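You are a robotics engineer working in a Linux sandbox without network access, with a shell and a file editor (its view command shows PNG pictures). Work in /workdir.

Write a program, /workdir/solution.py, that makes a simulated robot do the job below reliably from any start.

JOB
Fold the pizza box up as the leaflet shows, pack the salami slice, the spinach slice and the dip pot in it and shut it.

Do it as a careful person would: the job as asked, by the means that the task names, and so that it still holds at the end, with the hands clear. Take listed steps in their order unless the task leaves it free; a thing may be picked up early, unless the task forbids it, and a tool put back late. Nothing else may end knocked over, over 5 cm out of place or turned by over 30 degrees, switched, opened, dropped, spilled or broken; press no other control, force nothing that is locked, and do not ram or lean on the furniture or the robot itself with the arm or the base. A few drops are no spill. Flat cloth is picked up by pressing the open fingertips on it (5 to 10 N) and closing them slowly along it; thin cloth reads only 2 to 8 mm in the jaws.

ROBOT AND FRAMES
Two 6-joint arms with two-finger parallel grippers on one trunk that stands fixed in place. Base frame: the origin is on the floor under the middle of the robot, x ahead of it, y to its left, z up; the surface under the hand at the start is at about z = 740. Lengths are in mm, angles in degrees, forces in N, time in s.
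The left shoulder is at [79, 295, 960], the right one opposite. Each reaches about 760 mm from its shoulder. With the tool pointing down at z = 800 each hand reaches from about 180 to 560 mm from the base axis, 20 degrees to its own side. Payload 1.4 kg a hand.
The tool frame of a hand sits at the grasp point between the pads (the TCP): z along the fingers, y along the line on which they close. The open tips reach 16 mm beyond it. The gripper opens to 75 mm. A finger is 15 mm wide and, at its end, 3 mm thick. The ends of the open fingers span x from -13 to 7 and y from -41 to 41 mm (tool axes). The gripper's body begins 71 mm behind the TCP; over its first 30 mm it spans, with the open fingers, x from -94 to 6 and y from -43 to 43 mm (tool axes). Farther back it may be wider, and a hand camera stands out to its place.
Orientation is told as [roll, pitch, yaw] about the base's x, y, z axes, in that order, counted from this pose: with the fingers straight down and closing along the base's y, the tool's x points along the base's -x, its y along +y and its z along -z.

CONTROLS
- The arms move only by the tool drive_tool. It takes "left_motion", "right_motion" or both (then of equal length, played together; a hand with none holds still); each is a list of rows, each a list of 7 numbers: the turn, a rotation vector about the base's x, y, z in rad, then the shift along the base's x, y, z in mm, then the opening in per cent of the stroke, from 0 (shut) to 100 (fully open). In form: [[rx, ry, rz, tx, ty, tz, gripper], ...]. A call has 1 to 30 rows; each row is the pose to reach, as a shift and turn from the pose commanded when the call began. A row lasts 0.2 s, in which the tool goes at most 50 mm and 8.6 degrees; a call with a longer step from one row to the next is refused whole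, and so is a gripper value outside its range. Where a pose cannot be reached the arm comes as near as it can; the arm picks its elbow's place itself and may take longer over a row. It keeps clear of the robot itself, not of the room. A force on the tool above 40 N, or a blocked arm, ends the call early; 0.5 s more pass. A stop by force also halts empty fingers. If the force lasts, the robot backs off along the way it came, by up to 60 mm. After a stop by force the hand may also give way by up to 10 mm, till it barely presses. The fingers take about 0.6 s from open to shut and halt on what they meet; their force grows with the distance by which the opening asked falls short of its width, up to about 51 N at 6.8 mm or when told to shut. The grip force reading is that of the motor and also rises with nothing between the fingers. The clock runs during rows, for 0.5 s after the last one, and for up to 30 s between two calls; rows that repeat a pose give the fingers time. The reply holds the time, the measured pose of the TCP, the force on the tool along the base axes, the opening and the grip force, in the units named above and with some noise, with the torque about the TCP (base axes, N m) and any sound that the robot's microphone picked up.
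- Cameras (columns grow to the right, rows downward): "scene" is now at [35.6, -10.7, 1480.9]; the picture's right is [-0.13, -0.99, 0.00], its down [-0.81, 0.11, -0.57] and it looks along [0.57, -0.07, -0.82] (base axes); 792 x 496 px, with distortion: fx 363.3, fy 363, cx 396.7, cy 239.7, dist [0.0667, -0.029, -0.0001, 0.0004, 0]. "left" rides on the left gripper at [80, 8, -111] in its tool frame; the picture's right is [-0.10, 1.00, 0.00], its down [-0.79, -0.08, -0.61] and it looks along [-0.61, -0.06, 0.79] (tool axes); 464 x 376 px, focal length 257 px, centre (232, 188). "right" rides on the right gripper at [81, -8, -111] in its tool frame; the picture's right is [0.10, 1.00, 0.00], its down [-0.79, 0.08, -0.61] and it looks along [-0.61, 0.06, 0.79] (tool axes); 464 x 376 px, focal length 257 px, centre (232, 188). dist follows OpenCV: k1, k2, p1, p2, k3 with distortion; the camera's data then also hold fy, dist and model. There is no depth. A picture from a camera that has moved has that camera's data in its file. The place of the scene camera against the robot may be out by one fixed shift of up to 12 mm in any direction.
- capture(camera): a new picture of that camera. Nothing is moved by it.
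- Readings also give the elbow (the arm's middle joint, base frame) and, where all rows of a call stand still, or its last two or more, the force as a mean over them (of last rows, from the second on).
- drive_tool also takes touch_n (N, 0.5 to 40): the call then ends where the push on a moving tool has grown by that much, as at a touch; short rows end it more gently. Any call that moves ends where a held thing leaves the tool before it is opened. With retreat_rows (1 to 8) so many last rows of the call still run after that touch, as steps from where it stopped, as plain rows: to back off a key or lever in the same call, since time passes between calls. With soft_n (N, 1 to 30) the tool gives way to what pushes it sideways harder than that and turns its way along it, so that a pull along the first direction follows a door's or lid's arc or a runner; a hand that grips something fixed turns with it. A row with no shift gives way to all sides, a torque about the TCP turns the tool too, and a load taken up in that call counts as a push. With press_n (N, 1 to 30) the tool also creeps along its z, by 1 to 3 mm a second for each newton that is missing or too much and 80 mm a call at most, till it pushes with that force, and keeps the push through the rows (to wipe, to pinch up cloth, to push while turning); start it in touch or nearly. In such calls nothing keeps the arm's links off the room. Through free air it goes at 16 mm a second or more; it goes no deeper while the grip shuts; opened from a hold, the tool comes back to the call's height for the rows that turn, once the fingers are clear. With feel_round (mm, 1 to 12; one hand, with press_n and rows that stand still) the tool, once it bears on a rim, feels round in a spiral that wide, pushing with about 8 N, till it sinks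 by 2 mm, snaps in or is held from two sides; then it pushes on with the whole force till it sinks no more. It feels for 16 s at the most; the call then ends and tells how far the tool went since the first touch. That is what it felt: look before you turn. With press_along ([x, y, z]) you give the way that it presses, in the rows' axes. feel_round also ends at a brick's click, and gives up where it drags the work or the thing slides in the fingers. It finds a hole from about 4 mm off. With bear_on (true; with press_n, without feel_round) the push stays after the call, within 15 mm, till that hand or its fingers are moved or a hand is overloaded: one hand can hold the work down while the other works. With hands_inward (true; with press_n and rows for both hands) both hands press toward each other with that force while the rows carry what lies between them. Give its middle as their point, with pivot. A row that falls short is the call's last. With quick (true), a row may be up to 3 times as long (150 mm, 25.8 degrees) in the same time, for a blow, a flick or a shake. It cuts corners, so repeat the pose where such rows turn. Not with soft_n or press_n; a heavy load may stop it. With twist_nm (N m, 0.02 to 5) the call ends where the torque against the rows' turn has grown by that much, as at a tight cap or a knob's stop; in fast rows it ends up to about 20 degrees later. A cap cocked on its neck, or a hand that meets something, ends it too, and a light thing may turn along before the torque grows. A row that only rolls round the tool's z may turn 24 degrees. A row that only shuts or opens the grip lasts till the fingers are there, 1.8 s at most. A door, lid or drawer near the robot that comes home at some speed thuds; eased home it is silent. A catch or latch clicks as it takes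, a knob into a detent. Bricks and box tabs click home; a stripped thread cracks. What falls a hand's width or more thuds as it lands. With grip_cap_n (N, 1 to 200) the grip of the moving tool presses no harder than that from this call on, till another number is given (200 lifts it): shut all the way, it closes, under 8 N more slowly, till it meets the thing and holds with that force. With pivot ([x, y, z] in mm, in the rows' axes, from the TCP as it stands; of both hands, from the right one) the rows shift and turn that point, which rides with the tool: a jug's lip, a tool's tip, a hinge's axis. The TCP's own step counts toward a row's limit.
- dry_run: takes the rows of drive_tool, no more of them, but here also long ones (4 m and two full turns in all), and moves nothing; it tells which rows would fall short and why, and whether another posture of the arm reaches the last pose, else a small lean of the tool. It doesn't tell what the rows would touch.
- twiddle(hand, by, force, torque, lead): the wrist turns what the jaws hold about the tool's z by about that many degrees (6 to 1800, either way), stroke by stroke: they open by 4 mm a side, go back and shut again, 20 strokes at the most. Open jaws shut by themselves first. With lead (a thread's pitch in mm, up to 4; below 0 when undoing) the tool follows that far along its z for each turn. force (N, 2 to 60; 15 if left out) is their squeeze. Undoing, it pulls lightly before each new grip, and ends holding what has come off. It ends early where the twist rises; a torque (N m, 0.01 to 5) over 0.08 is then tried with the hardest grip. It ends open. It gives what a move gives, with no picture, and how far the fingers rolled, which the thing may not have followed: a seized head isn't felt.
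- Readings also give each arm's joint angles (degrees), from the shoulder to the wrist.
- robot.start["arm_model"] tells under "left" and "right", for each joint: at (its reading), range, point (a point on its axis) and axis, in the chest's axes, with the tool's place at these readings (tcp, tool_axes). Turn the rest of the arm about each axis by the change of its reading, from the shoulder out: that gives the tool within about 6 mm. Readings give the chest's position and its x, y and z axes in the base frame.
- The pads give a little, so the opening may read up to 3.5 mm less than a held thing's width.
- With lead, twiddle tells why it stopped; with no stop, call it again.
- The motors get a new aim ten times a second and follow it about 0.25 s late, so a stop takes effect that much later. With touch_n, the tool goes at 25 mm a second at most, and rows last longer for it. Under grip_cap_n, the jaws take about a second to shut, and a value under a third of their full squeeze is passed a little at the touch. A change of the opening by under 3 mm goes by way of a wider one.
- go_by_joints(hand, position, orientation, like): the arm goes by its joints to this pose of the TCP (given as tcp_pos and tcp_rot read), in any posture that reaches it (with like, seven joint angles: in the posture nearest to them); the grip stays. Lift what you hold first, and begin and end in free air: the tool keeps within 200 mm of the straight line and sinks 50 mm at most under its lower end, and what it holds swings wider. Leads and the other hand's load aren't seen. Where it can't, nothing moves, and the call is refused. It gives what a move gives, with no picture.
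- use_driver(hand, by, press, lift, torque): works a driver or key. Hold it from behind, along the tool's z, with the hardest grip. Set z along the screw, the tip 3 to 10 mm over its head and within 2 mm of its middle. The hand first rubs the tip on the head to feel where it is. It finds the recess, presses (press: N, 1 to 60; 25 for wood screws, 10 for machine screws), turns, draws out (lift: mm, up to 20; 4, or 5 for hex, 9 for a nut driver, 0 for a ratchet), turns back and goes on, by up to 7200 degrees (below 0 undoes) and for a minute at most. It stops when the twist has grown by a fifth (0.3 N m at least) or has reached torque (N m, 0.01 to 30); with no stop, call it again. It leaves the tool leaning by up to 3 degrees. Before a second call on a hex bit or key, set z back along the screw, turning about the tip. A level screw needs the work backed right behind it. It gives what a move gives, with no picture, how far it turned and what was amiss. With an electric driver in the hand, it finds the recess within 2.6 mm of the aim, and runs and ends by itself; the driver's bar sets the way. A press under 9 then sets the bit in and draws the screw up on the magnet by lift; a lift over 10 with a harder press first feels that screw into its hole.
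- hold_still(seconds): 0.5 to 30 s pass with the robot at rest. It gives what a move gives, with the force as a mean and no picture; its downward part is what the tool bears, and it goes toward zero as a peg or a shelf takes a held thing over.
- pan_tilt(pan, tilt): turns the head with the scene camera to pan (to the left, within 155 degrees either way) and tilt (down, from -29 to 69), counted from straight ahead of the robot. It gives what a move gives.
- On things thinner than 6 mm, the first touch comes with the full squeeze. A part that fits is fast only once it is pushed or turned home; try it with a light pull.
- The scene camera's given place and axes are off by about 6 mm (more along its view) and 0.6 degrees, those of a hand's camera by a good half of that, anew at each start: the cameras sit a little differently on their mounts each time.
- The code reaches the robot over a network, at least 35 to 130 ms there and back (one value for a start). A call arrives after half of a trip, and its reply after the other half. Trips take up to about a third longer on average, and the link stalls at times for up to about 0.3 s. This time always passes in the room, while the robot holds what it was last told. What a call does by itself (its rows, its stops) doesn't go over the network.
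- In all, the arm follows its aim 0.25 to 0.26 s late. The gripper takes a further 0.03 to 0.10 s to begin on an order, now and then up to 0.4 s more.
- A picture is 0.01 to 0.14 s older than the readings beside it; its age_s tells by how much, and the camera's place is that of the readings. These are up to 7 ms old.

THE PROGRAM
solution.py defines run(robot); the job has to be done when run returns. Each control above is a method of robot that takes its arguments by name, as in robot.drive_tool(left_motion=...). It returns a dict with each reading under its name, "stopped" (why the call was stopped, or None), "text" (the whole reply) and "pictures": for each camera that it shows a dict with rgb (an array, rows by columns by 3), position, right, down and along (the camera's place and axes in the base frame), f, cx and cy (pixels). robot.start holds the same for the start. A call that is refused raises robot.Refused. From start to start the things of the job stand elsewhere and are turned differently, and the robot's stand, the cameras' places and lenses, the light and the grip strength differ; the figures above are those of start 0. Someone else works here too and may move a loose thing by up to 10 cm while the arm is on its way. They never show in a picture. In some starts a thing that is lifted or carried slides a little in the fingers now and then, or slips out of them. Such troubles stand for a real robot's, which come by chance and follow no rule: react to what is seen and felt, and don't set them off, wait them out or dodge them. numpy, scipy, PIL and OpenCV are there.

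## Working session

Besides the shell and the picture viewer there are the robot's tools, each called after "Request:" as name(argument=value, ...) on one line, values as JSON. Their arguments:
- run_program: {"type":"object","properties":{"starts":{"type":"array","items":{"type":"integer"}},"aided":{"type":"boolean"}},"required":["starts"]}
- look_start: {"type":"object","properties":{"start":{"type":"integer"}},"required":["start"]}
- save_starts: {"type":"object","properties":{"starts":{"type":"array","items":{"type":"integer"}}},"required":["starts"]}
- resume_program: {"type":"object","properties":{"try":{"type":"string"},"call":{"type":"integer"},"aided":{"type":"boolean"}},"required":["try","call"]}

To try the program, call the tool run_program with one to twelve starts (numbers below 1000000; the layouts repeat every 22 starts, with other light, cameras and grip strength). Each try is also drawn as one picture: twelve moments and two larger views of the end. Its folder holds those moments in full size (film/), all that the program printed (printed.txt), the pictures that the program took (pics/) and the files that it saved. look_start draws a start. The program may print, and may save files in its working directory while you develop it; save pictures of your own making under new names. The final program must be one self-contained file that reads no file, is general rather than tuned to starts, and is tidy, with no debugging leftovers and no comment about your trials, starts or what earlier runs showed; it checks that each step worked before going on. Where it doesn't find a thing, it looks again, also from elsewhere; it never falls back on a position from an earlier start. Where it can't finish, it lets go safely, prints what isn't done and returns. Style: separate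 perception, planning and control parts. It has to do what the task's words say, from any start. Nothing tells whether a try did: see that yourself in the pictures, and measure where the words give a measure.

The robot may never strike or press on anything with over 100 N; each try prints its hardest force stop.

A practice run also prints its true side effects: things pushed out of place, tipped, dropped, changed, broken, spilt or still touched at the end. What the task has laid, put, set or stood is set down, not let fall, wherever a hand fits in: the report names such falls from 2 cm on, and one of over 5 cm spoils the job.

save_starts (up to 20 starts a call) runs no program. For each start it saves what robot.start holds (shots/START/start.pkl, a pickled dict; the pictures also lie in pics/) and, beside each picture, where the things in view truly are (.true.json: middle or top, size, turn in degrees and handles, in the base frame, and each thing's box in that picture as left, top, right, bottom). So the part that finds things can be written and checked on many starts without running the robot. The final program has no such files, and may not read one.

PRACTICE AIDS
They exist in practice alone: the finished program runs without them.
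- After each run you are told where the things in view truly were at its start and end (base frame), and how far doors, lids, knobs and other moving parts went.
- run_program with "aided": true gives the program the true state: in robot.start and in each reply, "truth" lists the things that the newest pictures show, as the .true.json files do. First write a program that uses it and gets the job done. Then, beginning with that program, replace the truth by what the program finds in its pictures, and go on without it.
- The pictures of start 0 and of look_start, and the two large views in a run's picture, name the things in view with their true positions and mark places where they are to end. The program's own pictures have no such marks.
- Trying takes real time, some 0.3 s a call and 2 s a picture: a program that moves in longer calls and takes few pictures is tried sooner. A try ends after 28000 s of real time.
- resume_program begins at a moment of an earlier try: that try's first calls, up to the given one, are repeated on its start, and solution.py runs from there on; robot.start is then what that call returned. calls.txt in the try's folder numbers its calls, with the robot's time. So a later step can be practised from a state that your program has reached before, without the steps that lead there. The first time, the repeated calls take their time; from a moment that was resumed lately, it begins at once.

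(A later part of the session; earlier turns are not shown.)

```bash
cd /workdir; wc -l src/*.py; cat /tmp/vt.txt | tail -20; ls dev; ps aux | grep python | head
```

```text
   348 src/a_geom.py
   436 src/b_see.py
   779 src/c_plan.py
   232 src/d_ctrl.py
   384 src/e_job.py
  2179 total
D50.pkl
D51.pkl
J.pkl
bl.py
body.py
c_plan_old.txt
cal0.py
col0.py
cr.py
cr2.py
dr.py
e1.py
e2.py
e3.py
e4.py
e5.py
e6.py
e7.py
e8.py
ea.py
ed.py
f1.py
fd.py
fit0.py
fix.pkl
fix2.pkl
fm.py
gm.py
job.py
k0.py
k1.py
k2.py
lf
lg
lib.py
lock.py
lq
me.py
mk
mkfix.py
mock.py
mont.py
nopack.py
old
pm.py
py
q.py
r1.py
rs.py
s1.py
s2.py
s3.py
s4.py
s5.py
s6.py
s7.py
sm
sv.py
tap.py
tf.py
util.py
vf.py
vt.py
x0.py
x1.py
x2.py
x3.py
x4.py
x5.py
x6.py
x7.py
agent    13715  0.0  0.0   4320  2664 ?        S    12:16   0:00 grep python
```

```bash
cd /workdir; cat src/c_plan.py
```

```text
# =====================================================================================
# Planning
# =====================================================================================

@dataclass
class Key:
    """A moment of a hand's way: where a fingertip is (finger -1 or 1 along the tool's y,
    0 for the middle), the tool's axes, the gap, the force that this tip exerts,
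    and by how much the jaws are told to close beyond the gap."""
    point: np.ndarray
    axes: np.ndarray
    gap: float
    force: np.ndarray = field(default_factory=NOWHERE.copy)
    finger: int = 0
    squeeze: float = 0.0

    def tip(self):
        return pose(self.axes, self.point - self.axes[:, 1] * self.finger * self.gap / 2)

    def placed(self, where):
        axes = where[:3, :3]
        return replace(self, point=carry(where, self.point), axes=axes @ self.axes, force=axes @ self.force)

    def moved(self, by, **changes):
        return replace(self, point=self.point + by, **changes)

    def but(self, **changes):
        return replace(self, **changes)

    def idle(self, above=0.0):
        return self.moved(above * UP, force=NOWHERE)

    def outline(self):
        return [self]

    def touchdown(self):
        """Comes down softly before the force builds up."""
        return [self.idle(2), self.idle(-2), self.idle(-3), *(self.but(force=self.force * t) for t in (0.25, 0.55, 1))]


class Flap:
    """How one hand folds up a panel whose neighbour lies flat on the table, in the box frame.

    The inner fingertip pins the neighbour down like the point of a compass. The outer finger takes
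    the panel's edge along as the jaws close and the hand leans over. `slide` picks the place along
    the crease, `facing` the side of the camera and `tilt` a slant along the crease."""

    def __init__(self, name, facing, tilt, slide, lean=40.0):
        panel = PANELS[name]
        self.out, self.axis, self.length = panel.out, panel.axis, panel.length
        self.origin = panel.crease + slide * self.axis
        self.upright = frame(-UP * cosd(tilt) - facing * self.axis * sind(tilt), facing * self.axis)
        self.inner = -int(np.sign(self.upright[:, 1] @ self.out))
        self.stiff = name.endswith("side")
        self.lean, self.press = lean, 18.0

    def key(self, inset, lean, gap, down=0.0, inward=0.0, squeeze=0.0):
        """The inner tip on the card, `inset` inside the crease."""
        point = self.origin - inset * self.out + (CARD / 2 + 3 * sind(max(lean, 0))) * UP
        return Key(point, turn(self.axis, lean) @ self.upright, gap, -down * UP - inward * self.out, self.inner, squeeze)

    def hover(self):
        return self.key(18, 0, STROKE).moved(85 * UP)

    def straddle(self):
        """The inner tip by the crease and the outer tip on the table beyond the flat panel's edge."""
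        return self.key(6, -4, self.length + 11)

    def crimp(self):
        """Stages, each with its grip force, that squeeze the flat panel's edge and lift it by friction."""
        def keys(*leans):
            return [self.key(1, lean, self.length, 17, np.interp(lean, [-3, -1, 15, 30], [0, 3, 3, 0]), STROKE)
                    for lean in leans]

        press = self.straddle().but(force=-17 * UP).touchdown()
        rise = keys(7, 9, 11, 13, 16, *np.arange(20, self.lean + 1, 4))
        stages = [press, keys(*[-3] * 5), keys(-1), keys(1), keys(3, 5), rise]
        return list(zip(stages, (8, 8, 17, 18, 21, 23) if self.stiff else (8, 8, 14, 14, 11, 11)))

    def reach(self, angle):
        """The jaws astride the panel that rests at `angle`."""
        return self.key(min(44, STROKE - 5 - self.length * cosd(angle)), -2, STROKE)

    def stroke(self, first, last):
        """Takes the panel from its rest on to `last`, or as far as it goes before its edge would have to slip."""
        inset = min(44, STROKE - 5 - self.length * cosd(first)) - 2
        by_edge, by_face, lean, depth = [], [], -2.0, None
        for angle in np.linspace(first, last, int((last - first) / 6) + 2):
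            across, rise = inset + self.length * cosd(angle), self.length * sind(angle) - CARD
            depth = depth or rise * cosd(lean) - across * sind(lean)
            rolling = atand(rise, across) - np.degrees(np.arcsin(min(depth / np.hypot(across, rise), 1)))
            if rolling > self.lean + 1 and angle < self.lean + 62:
                break
            lean = min(max(lean, rolling, (angle - 80) / 40 * self.lean), self.lean)
            gap = across * cosd(lean) + rise * sind(lean) - 2
            if gap < 1:
                break
            if angle > lean + 90:
                gap = (inset * sind(angle) + CARD * cosd(angle)) / sind(angle - lean)
            squeeze = np.interp(angle, [50, 70, 110], [14, 8, 1.5])
            (by_edge if angle < 105 else by_face).append(self.key(inset, lean, gap, self.press, 0, squeeze))
        touch = self.reach(first).but(force=-self.press * UP).touchdown()
        return [(touch + by_edge[:1] * 3 + by_edge, 9 if self.stiff else 7)] + [(by_face, 18)] * bool(by_face)

    def release(self, stroke):
        """Lets the panel spring back while the inner tip still holds the box."""
        last = stroke[-1]
        inset = (self.origin - last.point) @ self.out
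        wide = min(inset + self.length + 8, STROKE)
        keys = [self.key(inset, *stage) for stage in np.linspace([self.lean, last.gap + 5, -last.force[2]], [0, wide, 8], 9)]
        return keys + [keys[-1].idle(), keys[-1].idle(15), keys[-1].idle(60), self.hover()]

    def outline(self):
        stroke = self.stroke(60, 160)[-1][0]
        return [self.hover(), self.straddle().but(force=-17 * UP), self.key(44, 0, STROKE, self.press),
                self.key(1, self.lean, self.length, 17), self.key(18, self.lean, 60, self.press, 3), stroke[2], stroke[-1]]


class Roll(Flap):
    """Pushes the front wall up by the inner wall's raised edge, rolls that over the ears and pinches the two."""

    LATCHED = {"front wall": 89.5, "wall top": 79, "inner wall": 100,
               "left side": 89, "right side": 89, "left front ear": 90, "right front ear": 90}
    PINCHED = {**LATCHED, "wall top": 58, "inner wall": 121}

    def __init__(self, facing, tilt, slide, rest):
        super().__init__("front wall", facing, tilt, slide)
        wall, top, inner = (rest[name] for name in ("front wall", "wall top", "inner wall"))
        if top + inner < 65:
            self.come = [self.at(-122, 70, -24, 0), self.at(-120, 8, -24, 0)]
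            self.up = [self.at(-116, 0, -24, 0, 0, -1), self.at(-102, 0, -24, 0, 2, 0)]
            self.up += [self.under(angle, top + inner) for angle in np.linspace(0, 78, 14)]
            self.over = [self.upon(bend) for bend in np.linspace(38, 140, 14)]
            last = self.over[-1]
            tip = np.array([(self.origin - last.point) @ self.out, last.point[2] - CARD / 2])
            for t in np.linspace(0, 1, 9)[1:]:
                place = tip + ([8.5, 17] - tip) * [t, min(1, 1.5 * t)]
                self.over.append(self.at(*place, 0, last.gap + (10 - last.gap) * t, last.force[1] * (1 - t), -7))
        else:
            touch = self.behind(wall, 12, -20, STROKE)
            self.come = [touch.moved(12 * self.out + 55 * UP), touch.moved(12 * self.out)]
            self.up = [touch, *sweep(self.behind, [(wall, 12, -20, STROKE, 0, 0), (90, 12, -20, STROKE, 6, 0)], 8)]
            self.over = sweep(self.behind, [(90, 12, -20, STROKE, 6, 0), (90, 12, -20, 42, 6, 0), (90, 14, -5, 40, 6, 5),
                                            (90, 24, 0, 34, 5, 10), (90, 34, 0, 20, 3, 10)])
        self.leave = [self.astride(12, 9), *(self.astride(14, gap) for gap in (24, 40, 56, 70, 70, 70)), self.astride(80, 70)]

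    @staticmethod
    def way(angle):
        return np.array([-cosd(angle), sind(angle)])

    def section(self, wall, top, inner, along):
        """The inset and height of a point on the inner wall."""
        return 49 * self.way(wall) + 7 * self.way(wall + top) + along * self.way(wall + top + inner)

    def at(self, inset, height, lean, gap, inward=0.0, upward=0.0):
        return self.key(inset, lean, gap, -upward, inward).but(point=self.origin - inset * self.out + height * UP)

    def under(self, wall, raised):
        """Shut fingers push the rising walls on by the inner wall's edge."""
        lean = np.interp(wall, [30, 78], [-24, -15])
        edge = self.section(wall, min(wall, 6), max(raised, 16 + min(wall, 14)), 47)
        return self.at(*(edge - 11 * self.way(90 + lean) - 7 * self.way(180 + lean)), lean, 0,
                       np.interp(wall, [0, 40, 78], [5, 3.5, 3]), np.interp(wall, [0, 15, 70], [0, 1.5, 0]))

    def upon(self, bend):
        """The inner fingertip bends the inner wall down and keeps the front wall upright by friction."""
        top = np.interp(bend, [38, 74, 180], [7, 16, 90])
        tip = self.section(84, top, bend - top, 37) - np.interp(bend, [35, 90], [4, 1.5]) * self.way(174 + bend)
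        lever = tip - self.section(84, top, 0, 0)
        torques = [280, np.interp(bend - top, [16, 46, 140], [0, 240, 420])]
        force = np.linalg.solve([[tip[1], -tip[0]], [lever[1], -lever[0]]], torques)
        gap = max(0, tip[0] + np.interp(bend, [35, 100], [-25, 24]))
        return self.at(*tip, np.interp(bend, [35, 100], [-15, 0]), gap, *force)

    def behind(self, wall, below, lean, gap, inward=0.0, down=0.0):
        """The outer finger against the top of a front wall that has sprung back, its tip that far below it."""
        tip = 49 * self.way(wall) + 2 * self.way(wall - 90) - below * self.way(90 + lean)
        return self.at(*tip, lean, gap, inward, -down).but(finger=-self.inner)

    def astride(self, height, gap, inward=0.0, upward=0.0):
        return self.at(3.5, height, 0, gap, inward, upward).but(finger=0)

    def seat(self, gap, height):
        """From a pinch of that width and height, the jaws ease off, slide down the two walls and close again."""
        wide, low = np.clip(max(gap + 6, height - 15), 16, 30), max(12, height - 22)
        return [*(self.astride(low + above, wide, 3, -10) for above in (16, 12, 8, 4, 0, 0, 0, 0)),
                *[self.astride(low, 9, 1, -6)] * 6]

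    def outline(self):
        return [self.come[0], *self.up[::5], *self.over[4::4], self.leave[-1], self.seat(0, 0)[-1]]


def pointing(heading, tilt, roll):
    """Tool axes: fingers down, slanted by `tilt` toward `heading`; at no roll the camera trails."""
    return turn(UP, heading) @ turn(Y, -tilt) @ np.diag([-1.0, 1, -1]) @ turn(UP, roll)


class Ear:
    """The hand pinches an ear from above and turns about its crease, which keeps the side wall steady."""

    RADIUS, HEIGHT, SIDE = 33.0, 29.0, 84.0

    def __init__(self, name, facing, tilt, first, last):
        self.first, self.last = first, last
        sx, sy = np.sign(PANELS[name].crease[:2])
        self.root = pose(turn(Y, sx * (90 - self.SIDE)), [91.5 * sx, 93.5 * sy, CARD / 2])
        self.sense, self.ahead = sx * sy, sy * Y
        self.upright = frame(self.ahead * sind(tilt) - UP * cosd(tilt), facing * self.ahead)
        self.radius = self.RADIUS + 4 * facing

    def key(self, angle, gap=None):
        key = Key(self.radius * self.ahead + self.HEIGHT * UP, self.upright, gap or CARD, squeeze=0 if gap else STROKE)
        return key.placed(self.root @ pose(turn(UP, self.sense * angle), NOWHERE))

    def hover(self):
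        return self.key(self.first, 36).idle(50)

    def reach(self):
        return [self.key(self.first, gap) for gap in (36, 36, 24, 12)]

    def fold(self, first, last):
        return [self.key(angle) for angle in np.linspace(first, last, int(abs(last - first) / 7) + 2)]

    def leave(self):
        """Goes back with the ear to about its rest before opening."""
        rest = 0.66 * (self.last - 16)
        keys = [self.key(rest, gap) for gap in (8, 16, 24, 32, 32)]
        return self.fold(self.last, rest + 4) + keys + [keys[-1].idle(50)]

    def outline(self):
        return [self.hover(), *self.fold(self.first, self.last)[:-1:4], self.key(self.last), self.leave()[-1]]


def sweep(key, stations, steps=4):
    """Keys made from values that run evenly from station to station."""
    return [key(*values) for a, b in zip(stations, stations[1:]) for values in np.linspace(a, b, steps + 1)[1:]]


def backward(angle):
    """The direction that rises by `angle` from the way in which the flat lid lies."""
    return cosd(angle) * Y + sind(angle) * UP


def lid_crease(wall):
    return PANELS["back wall"].crease + 49 * backward(wall)


class Raise:
    """Shut fingers wedge under the lid's end, run down the lid to its crease and push the stiff back wall up."""

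    def __init__(self, facing, tilt, slide, swing):
        self.upright, self.slide, self.swing = Flap("back wall", facing, tilt, 0).upright, slide, turn(UP, swing)
        behind = self.key(0, 0, 222, -7, -42)
        self.come = [behind.idle(60), behind]
        self.lift = sweep(self.key, [(0, 0, 215, -2, -42, 0, 0), (0, 0, 187, -1, -42, 0, 2), (0, 12, 186, 1, -42, 0, 2),
                                     (0, 30, 168, 3, -42, 0, 0), (0, 45, 150, 3, -48, 0, 0), (0, 65, 130, 3, -52, 0, 0),
                                     (0, 86, 120, 3, -52, 1, 0), (0, 62, 110, 3, -52, 0, 0),
                                     (0, 62, 9, 3, -52, 1, 0)])
        self.push = sweep(self.key, [(0, 62, 9, 3, -52, 5), (25, 50, 9, 3, -52, 8), (55, 45, 7, 3, -52, 9), (84, 42, 3, 3, -35, 9)])
        self.leave = sweep(self.key, [(84, 42, 3, 3, -35, 3), (35, 40, 5, 3, -52, 0)])
        self.leave += [self.leave[-1].moved(by) for by in ([0, 30, -15], [0, 90, 0], [0, 130, 90])]

    def key(self, wall, lid, along, off, lean, push=0.0, forward=0.0):
        """The fingertips `along` the lid from its crease and `off` its middle plane."""
        outward, aside = backward(wall + lid - 90), self.slide * ramp(along, 20, 110) * X
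        return Key(lid_crease(wall) + along * backward(wall + lid) + off * outward + aside,
                   self.swing @ turn(X, lean) @ self.upright, 0, -push * outward - forward * Y)

    def outline(self):
        return [*self.come, *self.lift[11::4], *self.push[3::4], self.leave[-1]]


class Shut:
    """The fingers' slanted edges push the back wall upright and roll onto its top, where they keep it by friction.
    Once the lid is low its wings keep the wall up, and the hand goes on to press the lid home."""

    UPRIGHT = {"back wall": 90, "lid": 57, "left back ear": 90, "right back ear": 90}
    TUCKED = 166.0

    def __init__(self, tilt, overhang):
        self.tilt = tilt
        near = self.key(34, 42, 0, 0, 6)
        self.hover = near.moved([0, overhang + 45, 25])
        self.push = [near.moved([0, overhang + 20, 5]), near]
        self.push += sweep(self.key, [(36, 42, 0, 0), (65, 48, 4, 1), (90, 56, 7, 1), (90, 76, 7, 4), (90, 90, 6, 8), (90, 90, 3.5, 12)])
        off = self.key(86, 80, 0, 0, 3)
        self.press = off.but(point=np.array([0, 8, 52.0]), force=-6 * UP)
< truncated lines 290-538 >
...cost) for move, cost in moves for hand in HANDS]
    return [option for option in options if not len(walls) or hand_room(option.hand, option.keys, walls).min() > 4]


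def flap_task(box, name):
    stiff = name.endswith("side")
    slides = [0] if name == "inner wall" else (-50, 0, 50) if stiff else (-25, 0, 25)
    moves = [(Flap(name, facing, tilt, slide, lean), abs(tilt) * 0.4 + abs(slide) * 0.05 + (40 - lean) * 0.4)
             for facing in (1, -1) for tilt in (-16, -8, 0, 8, 16) for slide in slides for lean in (40, 30)[:2 - stiff]]
    panel = PANELS[name]
    beyond = [panel.crease + (panel.length + 3) * panel.out + slide * panel.axis for slide in slides]
    return Task(options_for(moves, standing(box.folded({name: 0}))), cloud_of(box), needs=np.vstack([BEARING, beyond]))


def ear_task(box, name, last):
    """Where no hand can turn far enough at once, a part of the fold will do for a start."""
    first = box.angles[name]
    ends = [(last, 0)] + [(end, 12 - end / 20) for end in (75, 110) if end > 2 * first + 40]
    moves = [(Ear(name, facing, tilt, first, end), abs(tilt) * 0.2 + cost)
             for facing in (1, -1) for tilt in range(-30, 31, 10) for end, cost in ends]
    holds = floor_holds(12, (-45, 0, 45), *(box.folded({name: angle}) for angle in (0, 90, last)))
    return Task(options_for(moves), cloud_of(box), [(holds, slice(None))])


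def roll_task(box):
    moves = [(Roll(facing, tilt, slide, box.angles), abs(tilt) * 0.15 + abs(slide) * 0.03)
             for facing in (1, -1) for tilt in range(-20, 21, 10) for slide in (-35, 0, 35)]
    holds = floor_holds(16, (15, 40, 65), box, box.folded({"front wall": 84, "wall top": 30, "inner wall": 66}))
    axes = [pointing(heading, tilt, roll) for heading in range(0, 360, 30) for tilt in (8, 16, 24) for roll in range(-180, 180, 15)]
    presses = [Key(np.array([x, -91, 54.0]), each, 0, -25 * UP) for x in (-72, -55, 55, 72) for each in axes if abs(each[0, 0]) < 0.6]
    return Task(options_for(moves), cloud_of(box), [(holds, slice(None)), (presses, slice(-1, None))],
                np.vstack([BEARING, [(-35, -210, 0), (35, -210, 0)]]))


def raise_task(box):
    moves = [(Raise(*way), np.abs(way) @ [0, 0.2, 0.03, 0.1])
             for way in grid((1, -1), range(-20, 21, 10), (-45, 0, 45), (-20, 0, 20))]
    stages = [box.folded({"back wall": wall, "lid": lid}) for wall, lid in ((0, 0), (0, 20), (0, 45), (88, 28))]
    return Task(options_for(moves), cloud_of(*stages), [(floor_holds(17, (-40, -20, 0), stages[-1]), slice(None))])


def shut_task(box):
    """A lid whose flap is in already needs only be pressed home."""
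    if box.angles["back wall"] + box.angles["lid"] >= Shut.TUCKED:
        presses = [(Key(np.array([0, -50, 52.0]), pointing(heading, tilt, roll), 0, -3 * UP), tilt * 0.1)
                   for heading in range(0, 360, 60) for tilt in (10, 30) for roll in (-60, 60)]
        return Task(options_for(presses), cloud_of(box), needs=BEARING[:4] * 1.4)
    overhang = np.interp(box.angles["back wall"] + box.angles["lid"], [45, 60, 90], [125, 72, 0])
    moves = [(Shut(tilt, overhang), abs(tilt) * 0.2) for tilt in range(-30, 31, 10)]
    tucks = [Tuck(facing, tilt, slide) for facing in (1, -1) for tilt in range(-30, 31, 10) for slide in (-48, 48)]
    return Task(options_for(moves), cloud_of(box), [(tucks, slice(-3, None))], BEARING[:4] * 1.4)


def best_hold(room, hand, holds, where, others):
    """The best of the other hand's holds, and its margin."""
    stages = list(zip(*(hold.outline() for hold in holds)))
    margins = np.min([room.margins(hand, keys, where, others) for keys in stages], 0)
    margins = np.minimum(margins, room.margins(hand, [key.idle(70) for key in stages[0]], where))
    best = np.argmax(np.minimum(margins, AMPLE + 2) - [5 * np.hypot(*key.axes[:2, 2]) for key in stages[0]])
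    return holds[best], margins[best]


def choose(room, task, where):
    """The best option for the box as it lies, with the other hand's holds."""
    options = [replace(option, margin=room.rate(option.hand, option.keys, where[None])[0]) for option in task.options]
    options.sort(key=Option.score, reverse=True)
    best, lid = replace(options[0], margin=-np.inf), obstacles_of(carry(where, task.cloud[task.cloud[:, 2] > 110]))
    for option in options[:10 if task.helps else 80]:
        if option.score() > best.score() and option.margin > 0:
            arm = ARMS[option.hand]
            for holds, part in task.helps:
                swept = obstacles_of(bulk(arm, *postures(arm, option.keys[part], where)), arm.radii)
                hold, margin = best_hold(room, other_hand(option.hand), holds, where, np.vstack([swept, lid]))
                option.holds, option.margin = (*option.holds, hold), min(option.margin, margin)
            if task.check:
                option.margin = min(option.margin, task.check(option, where))
            best = max(best, option, key=Option.score)
    return best


def slide_path(start, goal):
    return np.array([between(start, goal, share) for share in np.linspace(0, 1, 9)])


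def find_station(room, box, task, later):
    """A place for the box at which the task can be done well, and if possible the later ones too."""
    def ratings(task, places):
        return np.max([option.score(room.rate(option.hand, option.keys, places)) for option in task.options], 0)

    places = on_table(*grid(np.arange(210, 600, 20), np.arange(-260, 380, 20), np.arange(0, 360, 10)).T)
    moves = invert(box.where) @ places
    effort = np.hypot(moves[:, 0, 3], moves[:, 1, 3]) / 150 + np.abs(yaw_of(moves)) / 40
    effort += 6 * ramp((places[:, :3, 1] * unit(room.things["board"][0][:3, 3] - places[:, :3, 3])).sum(1), -0.3, 0.5)
    near = np.argsort(effort)[:11000]
    space = room.space(task.cloud[::4], task.needs, places[near])
    free = np.nonzero(space > min(12, np.sort(space)[-60]))[0][:700]
    places, scores = places[near[free]], np.minimum(space[free], 30) / 6 - effort[near[free]]
    scores += ratings(task, places)
    best = np.argsort(-scores)[:150]
    places, scores = places[best], scores[best]
    for other, weight in zip(later, (0.12, 0.05)):
        scores += weight * (ratings(other, places) - 30 * (room.space(other.cloud[::4], other.needs, places) < 8))
    found = []
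    while len(found) < 12 and scores.max() > -100:
        place = places[scores.argmax()]
        way = room.space(box.cloud(), BEARING[:4] / 2, slide_path(box.where, place))
        if way.min() > min(way[0], 0) - 3:
            found.append((choose(room, task, place).margin, place))
            if found[-1][0] > GOOD + 3:
                break
        offsets = invert(place) @ places
        scores[scores.argmax()] = -np.inf
        scores -= 3 * (np.hypot(offsets[:, 0, 3], offsets[:, 1, 3]) + 2 * np.abs(yaw_of(offsets)) < 50)
    return max(found, key=lambda pair: pair[0], default=(-np.inf, None))


def plan_slide(room, box, goal):
    """A hand, its hold on the box, and as much of the way to the goal as it can take the box.
    The jaws pinch a side that stands, or else two spread fingertips press on the floor."""
    path = slide_path(box.where, goal)
    cloud, keys = box.cloud(), []
    for side in ("left side", "right side"):
        if box.angles[side] > 70:
            flaps = [Flap(side, facing, tilt, slide) for facing in (1, -1) for tilt in range(-24, 25, 12) for slide in (-40, 0, 40)]
            slant = turn(PANELS[side].axis, box.angles[side] - 90)
            keys += clear_of(cloud[cloud[:, 2] > 66], [Key(flap.origin + slant @ (30 * UP), slant @ flap.upright, 24, squeeze=STROKE)
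                                                       for flap in flaps])
    keys = keys or clear_of(standing(box), [
        Key(spot, pointing(heading, tilt, 0), 60, -10 * UP) for spot in grid((-45, 0, 45), (-45, 0, 45), [CARD])
        for heading in range(0, 360, 20) for tilt in (-15, 0, 15, 30)])
    choices = []
    for hand in HANDS:
        margins = np.minimum(room.margins(hand, keys, path), room.margins(hand, [key.idle(70) for key in keys], path))
        margins = np.minimum.accumulate(margins)
        for key, column in zip(keys, margins.T):
            count = int((column > GOOD).sum())
            choices.append((8 * count + min(column[count - 1], AMPLE) - 8 * np.hypot(*key.axes[:2, 2]), count, hand, key))
    _, count, hand, key = max(choices, key=lambda choice: choice[0])
    return hand, key, path[:count]


class Carry:
    """A food is gripped across its width, carried level just over the wall and set down in its place in the box."""

    SLOTS = {"dip pot": [(0, -54)], "slice": [(-43, 29), (43, 29)]}
    LIFT = 78.0

    def __init__(self, size, grasp, slot):
        self.grasp, self.slot, self.down = grasp, slot, grasp.placed(slot)
        self.wide = grasp.but(gap=STROKE, squeeze=0)
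        self.open = self.down.but(gap=size[0] + 8, squeeze=0)
        self.load = carry(invert(grasp.tip()), grid([-0.5, 0.5], np.linspace(-0.5, 0.5, 5), [0, 1]) * size)

    def outline(self):
        return [self.open, self.open.idle(self.LIFT)]

    def way(self, hand, food, box):
        """From over the food to over its place, turning only about the vertical."""
        arm, first, last = ARMS[hand], self.grasp.placed(food), self.down.idle(self.LIFT).placed(box)
        first, keys = first.idle(last.point[2] - first.point[2]), []
        for tip in arm.forward(np.linspace(arm.joints(first.tip()), arm.joints(last.tip()), 14)):
            spin = tip[:3, :3] @ first.axes.T
            yaw = atand(spin[1, 0] - spin[0, 1], spin[0, 0] + spin[1, 1])
            keys.append(first.but(point=np.r_[tip[:2, 3], last.point[2]], axes=turn(UP, yaw) @ first.axes))
        return keys

    def margin(self, room, hand, food, box, walls):
        """The margin from the grip to the end of the way, with the box's walls and lid about."""
        way, walls = self.way(hand, food, box), obstacles_of(carry(box, walls))
        load = clearance(carry(np.array([key.tip() for key in way]), self.load), 0, walls[walls[:, 2] > TABLE + self.LIFT])
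        return min(room.margins(hand, [self.wide.placed(food), *way], np.eye(4), walls).min(), load.min() / 2)


def grasps_of(name):
    """Ways to grip a food, in its own frame, and their costs. At a far slant the camera may need the fingers raised."""
    headings, shorts = (range(0, 360, 15), (0, 6)) if name == "dip pot" else ((0, 180), (-15, 0, 15, 30))
    ways = grid(headings, (-24, -12, 0, 10, 20, 28, 35, 41, 46, 51), (0, -5, 5, -10, 10), shorts, (0, 5))
    heights = np.interp(np.abs(ways[:, 1]), [0, 46], [3, 6]) + 28 * np.abs(sind(ways[:, 2])) + ways[:, 4]
    low = heights + 25 * np.abs(sind(ways[:, 2])) < FOODS[name][2] - 7.5
    grasps = [Key(np.array([-short, 0, height]), turn(X, lean) @ pointing(0, tilt, 0), FOODS[name][0], squeeze=STROKE)
              .placed(pose(turn(UP, 90 + heading), NOWHERE)) for (heading, tilt, lean, short, _), height in zip(ways[low], heights[low])]
    return grasps, np.abs(ways[low]) @ [0, 0.08, 0.3, 0.12, 0.3]


def pack_task(room, box, name, packed):
    """Grips that reach a food where it lies, each with the free places in the box at which the hand fits."""
    (where, size), round_, walls, about_it = room.things[name], name == "dip pot", standing(box), room.around(name)
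    slots = Carry.SLOTS[name if round_ else "slice"]
    for other in packed.keys() - {"dip pot"}:
        slots = [max(slots, key=lambda slot: np.hypot(*(packed[other][:2, 3] - slot)))]
    (grasps, costs), options = grasps_of(name), []
    for hand in HANDS:
        margins = np.min([about_it.margins(hand, [grasp.idle(above).but(gap=STROKE) for grasp in grasps], where)
                          for above in (0, 60)], 0)
        scores = Option(hand, None, [], costs).score(margins)
        for index in np.argsort(-scores)[:6 if round_ else 16]:
            for slot, yaw in itertools.product(slots, range(0, 360, 20 if round_ else 180)):
                move = Carry(size, grasps[index], pose(turn(UP, yaw), [*slot, CARD]))
                if margins[index] > GOOD and hand_room(hand, [move.open.idle(above) for above in (0, 30, 60)], walls, 2).min() > 0:
                    options.append(Option(hand, move, move.outline(), AMPLE - scores[index]))
    return Task(options, cloud_of(box), needs=BEARING[:4] * 1.4,
                check=lambda option, place: option.move.margin(about_it, option.hand, where, place, walls))


def remoteness(point):
    return min(np.linalg.norm((point - arm.base)[:2]) for arm in ARMS.values())


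def plan_drag(room, name, obstacles):
    """A hand and the keys by which its two fingertips draw the board a little nearer, with a far food on it."""
    board, food = room.things["board"][0], room.things[name][0][:3, 3]
    by = 38 * unit(min((arm.base - food for arm in ARMS.values()), key=np.linalg.norm) * [1, 1, 0])
    keys = [Key(carry(board, spot), pointing(*way, 0), 56, -10 * UP) for spot in grid((-30, 0, 30), range(-80, 81, 20), [BOARD[2]])
            for way in grid(range(-90, 91, 15), (0, 15, 25, 35, 43))]
    choices, about_it = [], room.around("board")
    for hand in HANDS:
        margins = about_it.margins(hand, keys, shift(np.array([NOWHERE, 50 * UP, by, by + 50 * UP])), obstacles).min(0)
        choices += [(min(margin, AMPLE) - 8 * key.axes[2, 2], margin, hand, key) for key, margin in zip(keys, margins)]
    _, margin, hand, key = max(choices, key=lambda choice: choice[0])
    pull = [key.moved(share * by, force=key.force + 5 * unit(by)) for share in (*np.linspace(0, 1, 9), 1, 1)]
    return hand, [key.idle(50), key.idle(8), *key.touchdown(), *pull, *(pull[-1].idle(up) for up in (0, 4, 50))] * int(margin > ENOUGH)


def viewpoint(room, target, earlier, postures_now, obstacles):
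    """A hand and its joint angles for a look at a point from afar, from another direction than the earlier looks."""
    ray = unit([-0.36, 0, 0.93])
    keys = [Key(target - axes @ (distance * ray + [80, 0, -127]), axes, STROKE) for distance in (290, 350)
            for heading in range(0, 360, 30) for tilt in (5, 20, 35) for roll in range(0, 360, 30)
            for axes in [pointing(heading, tilt, roll)] if (axes @ ray)[2] < -0.6]
    rays = np.array([key.axes @ ray for key in keys])
    scores = -rays[:, 2] * (5 if earlier else 25)
    for view in earlier:
        scores -= 30 * ramp(rays @ unit(target - view.camera[:3, 3]), cosd(45), 1)
    behind = target + rays * (TABLE - target[2] - 40) / rays[:, 2:]
    scores -= 8 * ramp(carry(invert(room.leaflet), behind)[:, 1], -80, 0)
    choices = []
    for hand in postures_now:
        q, aim, gaps = postures(ARMS[hand], keys, np.eye(4))
        margins = room.margin(ARMS[hand], q, aim, gaps, obstacles[hand])
        total = scores + 5 * np.minimum(margins, 8) - np.abs(q - postures_now[hand]).max(-1) / 20
        choices.append((total.max(), hand, q[total.argmax()]))
    return max(choices, key=lambda choice: choice[0])[1:]
```

```bash
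cd /workdir; sed -n 288,540p src/c_plan.py
```

```text
        off = self.key(86, 80, 0, 0, 3)
        self.press = off.but(point=np.array([0, 8, 52.0]), force=-6 * UP)
        self.cross = [*sweep(self.key, [(90, 90, 3.5, 12), (86, 90, 0, 0)]), off.idle(8), off.idle(45), self.press.idle(42),
                      *(self.press.idle(above) for above in (28, 20, 14, 8, 0)), self.press]

    def key(self, wall, slope, forward, down, off=CARD / 2):
        axes = frame(X * sind(self.tilt) - backward(slope) * cosd(self.tilt), backward(slope - 90))
        corner = lid_crease(wall) + backward(wall) + off * backward(wall - 90)
        return Key(corner + axes @ [9, 0, 10], axes, 0, -forward * Y - down * UP)

    def outline(self):
        return [self.hover, *self.push[1::4], self.press, self.press.idle(60)]


class Tuck:
    """The hand first keeps the box from sliding ahead. Then the back of a finger bends the lid's flap in
    by its edge, takes that edge down behind the front wall by friction, and stays there as a shoehorn."""

    HINGE, BENT, LOW = lid_crease(90), 174.0, -1.0

    def __init__(self, facing, tilt, slide):
        self.wall, self.slide = Flap("front wall", facing, tilt, 0), slide
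        self.stop = Key(np.array([0, -103, 38.0]), turn(X, 46) @ self.wall.upright, 0)
        self.come = [self.stop.moved([0, -40, 60]), self.stop.moved([0, -12, 0])]
        self.horn = self.key(self.BENT, self.LOW, 24)
        self.leave = [self.horn.moved(-by * self.horn.axes[:, 2]) for by in (0, 45, 90)]

    def key(self, distance, rise, lean, push=0.0):
        """The finger's back at the flap's edge, which lies that far from the lid's hinge and rises by that angle."""
        axes, outward = turn(X, lean) @ self.wall.upright, backward(180 - rise)
        edge = self.HINGE + distance * outward + self.slide * X
        return Key(edge + 15 * axes[:, 2] - 7 * backward(lean), axes, 36, -push * outward, self.wall.inner)

    def bend(self, lid, flap):
        """From before the edge of the flap, with the two creases at these angles, down into the box."""
        _, back, up = PANELS["lid"].length * backward(90 + lid) + PANELS["lid flap"].length * backward(90 + lid + flap)
        distance, rise = np.hypot(back, up), atand(up, -back)
        return [self.key(distance + 30, rise, 8),
                *sweep(self.key, [(distance + 16, rise, 8, 0), (distance, rise, 8, 0), (self.BENT + 4, rise, 10, 2),
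                                  (self.BENT, self.LOW, 24, 2.5)], 8)]

    def outline(self):
        return [self.stop, self.bend(57, 57)[0], self.horn, self.leave[-1]]


def box_distance(points, low, high):
    outside = np.maximum(low - points, points - high)
    return np.linalg.norm(np.maximum(outside, 0), axis=-1) + np.minimum(outside.max(-1), 0)


def clearance(middles, radii, obstacles):
    """The least distance from each set of balls to obstacles given as rows of x, y, z and radius."""
    if not len(obstacles):
        return np.full(middles.shape[:-2], np.inf)
    distances = (cdist(middles.reshape(-1, 3), obstacles[:, :3]) - obstacles[:, 3]).min(1)
    return (distances.reshape(middles.shape[:-1]) - radii).min(-1)


def obstacles_of(middles, radii=0.0):
    return np.concatenate([middles, (middles[..., 0] * 0 + radii)[..., None]], -1).reshape(-1, 4)


def postures(arm, keys, where):
    """Joint angles, motor aims and gaps for keys given in the frame `where` (or in each of many frames)."""
    q = arm.joints(where[..., None, :, :] @ np.array([key.tip() for key in keys]))
    forces = np.array([key.force for key in keys]) @ np.swapaxes(where[..., :3, :3], -1, -2)
    return q, arm.aim(q, forces, carry(where, [key.point for key in keys])), np.array([key.gap for key in keys])


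def bulk(arm, q, aim, gap):
    """The arm's balls where it is, and where the robot's own collision check takes it to be."""
    return np.stack([arm.balls(q, gap), IDEAL_ARMS[arm.name].balls(aim, np.minimum(gap + 20, STROKE))])


class Room:
    """What the arms and the box have to keep clear of. Loose things are blocks: their underside's pose and their size."""

    LENGTH = 1190.0

    def __init__(self):
        self.leaflet = self.corner = self.depth = None
        self.things, self.underfoot = {}, None

    def furnish(self, corner, leaflet, board):
        """The work keeps within LENGTH of the wall at the table's right end, and before the backs of the leaflet and the board."""
        self.corner, self.leaflet, self.things["board"] = corner, leaflet, (board, BOARD)
        backs = np.vstack([carry(leaflet, grid([-210, 210], [190], [0])), carry(board, rectangle(BOARD, 0, 5)[0])])
        self.depth = carry(invert(corner), backs)[:, 1].max() + 10

    def around(self, name):
        """The room as it is for a hand that comes down on this thing, to which the board is just raised ground."""
        room = copy.copy(self)
        room.things = {other: self.things[other] for other in FOODS if other in self.things and other != name}
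        room.underfoot = self.things["board"][0]
        return room

    def height(self, points):
        if self.underfoot is None:
            return points[..., 2] - TABLE
        over_board = (np.abs(carry(invert(self.underfoot), points)[..., :2]) < BOARD[:2] / 2 + 20).all(-1)
        return points[..., 2] - TABLE - BOARD[2] * over_board

    @staticmethod
    def trunk(points):
        distance = box_distance(points, *BEAM)
        for arm in ARMS.values():
            distance = np.minimum(distance, box_distance(points, arm.base - [10, 10, 70], arm.base + 10) - 45)
        return distance

    def fixtures(self, points):
        """The distance to the walls, to the loose things, and to the leaflet as a wedge behind its foot."""
        if self.leaflet is None:
            return np.inf
        x, y, z = np.moveaxis(carry(invert(self.leaflet), points), -1, 0)
        faces = np.stack([z * LEAFLET_FACE[1] - y * LEAFLET_FACE[2], z - 265, np.abs(x) - 210], -1)
        within = -box_distance(carry(invert(self.corner), points)[..., :2], [-self.LENGTH, -np.inf], [10, self.depth])
        distance = np.minimum(box_distance(faces, -np.inf, 0), within)
        for where, size in self.things.values():
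            distance = np.minimum(distance, box_distance(carry(invert(where), points), -size / [2, 2, 1], size / [2, 2, 1]))
        return distance

    def margin(self, arm, q, aim, gap, others=()):
        """The least of the joints' slack in degrees and half the clearance in mm, for each posture."""
        margins = np.minimum(arm.slack(aim), arm.slack(q - arm.offsets))
        some = margins > 0
        if some.any():
            both = bulk(arm, q[some], aim[some], np.broadcast_to(gap, some.shape)[some])
            clear = np.minimum(self.trunk(both).min(0), self.fixtures(both[0]) - 6) - arm.radii
            clear[:, 6:] = np.minimum(clear[:, 6:], (self.height(both[0]) - arm.radii)[:, 6:] * 2)
            clear = np.minimum(clear.min(-1), clearance(both, arm.radii, others).min(0) - 3)
            margins[some] = np.minimum(margins[some], clear / 2)
        return margins

    def margins(self, hand, keys, places, others=()):
        """The margin at each key, for each of the frames in which the keys may be given."""
        return self.margin(ARMS[hand], *postures(ARMS[hand], keys, places), others)

    def rate(self, hand, keys, places, others=()):
        """The margin along a way, for each of the frames in which it may be given."""
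        arm = ARMS[hand]
        margins = arm.slack(arm.joints(places[:, None] @ np.array([key.tip() for key in keys]))).min(-1)
        some = margins > 0
        if some.any():
            q, aim, gaps = postures(arm, keys, places[some])
            smooth = np.abs(np.diff(q[..., 5], axis=-1)).max(-1, initial=0) < 120
            margins[some] = np.where(smooth, self.margin(arm, q, aim, gaps, others).min(-1), -50)
        return margins

    def space(self, cloud, needs, places):
        """How far, at each place, the box's points keep from what is about, and `needs` lie on the table."""
        points = carry(places, cloud)
        free = np.minimum(self.fixtures(points), self.trunk(points) + 6 * (cloud[:, 2] < 54))
        free = np.minimum(free, carry(invert(self.corner), points)[..., 1] + 110)
        return np.minimum(free.min(-1), carry(invert(self.corner) @ places, needs)[..., 1].min(-1))

    def route(self, arm, start, goal, gap, others):
        """A way by the joints through free air, above the table's things and clear of `others`."""
        def margins(q):
            over = (arm.balls(q, gap)[..., 2] - TABLE - 45 - arm.radii).min(-1)
            return np.minimum(self.margin(arm, q, arm.aim(q), gap, others), over / 2)

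        def fill(corners):
            legs = []
            for a, b in zip(corners, corners[1:]):
                tips = arm.forward(np.linspace(a, b, 9))
                way = np.linalg.norm(np.diff(tips[:, :3, 3], axis=0), axis=1).max() * 8
                spin = np.linalg.norm(to_vector(tips[1:, :3, :3] @ np.swapaxes(tips[:-1, :3, :3], 1, 2)), axis=1).max() * 8
                legs.append(np.linspace(a, b, int(max(way / 30, spin / 7)) + 2)[1:])
            return np.vstack(legs)

        def raised(q, by):
            return q + np.array([0, -0.6, -0.4, min(1, (80 - q[3]) / by), 0, 0]) * by

        enough = min(8, margins(np.array([start, goal])).min() - 0.5)
        middle = (start + goal) / 2
        detours = [[], [raised(middle, 10)], [raised(start, 12), raised(goal, 12)],
                   [raised(start, 30), raised(goal, 30)], [raised(start, 15), PARKED, raised(goal, 15)]]
        dice = np.random.default_rng(0)
        detours += [[raised(middle, 20) + dice.normal(0, 20, 6)] for _ in range(60)]
        best = (-np.inf, None)
        for detour in detours:
            way = fill([start, *detour, goal])
            best = max(best, (margins(way).min(), way), key=lambda pair: pair[0])
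            if best[0] >= enough:
                break
        return best[1]


PARKED = np.array([0, -20, 100, 70, 90, 0.0])
AMPLE, GOOD, ENOUGH = 10.0, 4.0, 1.5
BEARING = np.array([(-60, -70, 0), (60, -70, 0), (-60, 70, 0), (60, 70, 0), (0, 250, 0.0)])


@dataclass
class Option:
    """One way to do a step: the hand, its move, some keys that outline it, and how unwelcome it is."""
    hand: str
    move: object
    keys: list
    cost: float = 0.0
    holds: tuple = ()
    margin: float = -np.inf

    def score(self, margin=None):
        margin = self.margin if margin is None else margin
        return np.clip(margin, -10, AMPLE) - self.cost - 10 * (margin < GOOD) - 20 * (margin < ENOUGH)


@dataclass
class Task:
    """All ways to do a step. Each help is a choice of keys for the other hand, with the part of the move's
    outline during which it is there. The box takes up `cloud`, and `needs` have to lie on the table.
    `check` gives a further margin for an option and a place of the box."""
    options: list
    cloud: np.ndarray
    helps: list = ()
    needs: np.ndarray = field(default_factory=BEARING.copy)
    check: object = None


def cloud_of(*boxes):
    return np.unique((np.vstack([box.cloud() for box in boxes]) / 2).round() * 2, axis=0)


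def standing(*boxes):
    """Points on those parts of the box that stand up from the table, in the box frame."""
    points = cloud_of(*boxes)
    return points[points[:, 2] > 12]


def hand_room(hand, keys, points, first=6):
    """How far the hand, from its ball number `first` on, keeps from points at each key."""
    shape = ARMS[hand].shape[first:]
    middles = np.array([carry(key.tip(), shape[:, :3] + key.gap * shape[:, 4:] * Y) for key in keys])
    return clearance(middles, shape[:, 3], obstacles_of(points))


def clear_of(points, keys):
    return [key for key, room in zip(keys, hand_room("left", keys, points, 0)) if room > 12]


def floor_holds(force, rows, *boxes):
    """Ways for shut fingertips to press on the box's floor, clear of its walls."""
    return clear_of(standing(*boxes), [
        Key(spot, pointing(heading, tilt, roll), 0, -force * UP) for spot in grid((-50, 0, 50), rows, [CARD])
        for heading in range(0, 360, 45) for tilt in (8, 20, 32, 44) for roll in (-90, -45, 0, 45, 90, 180)])


def options_for(moves, walls=()):
    """Either hand's options from pairs of a move and its cost, leaving out those that touch the walls."""
    options = [Option(hand, move, move.outline(), cost) for move, cost in moves for hand in HANDS]
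    return [option for option in options if not len(walls) or hand_room(option.hand, option.keys, walls).min() > 4]
```

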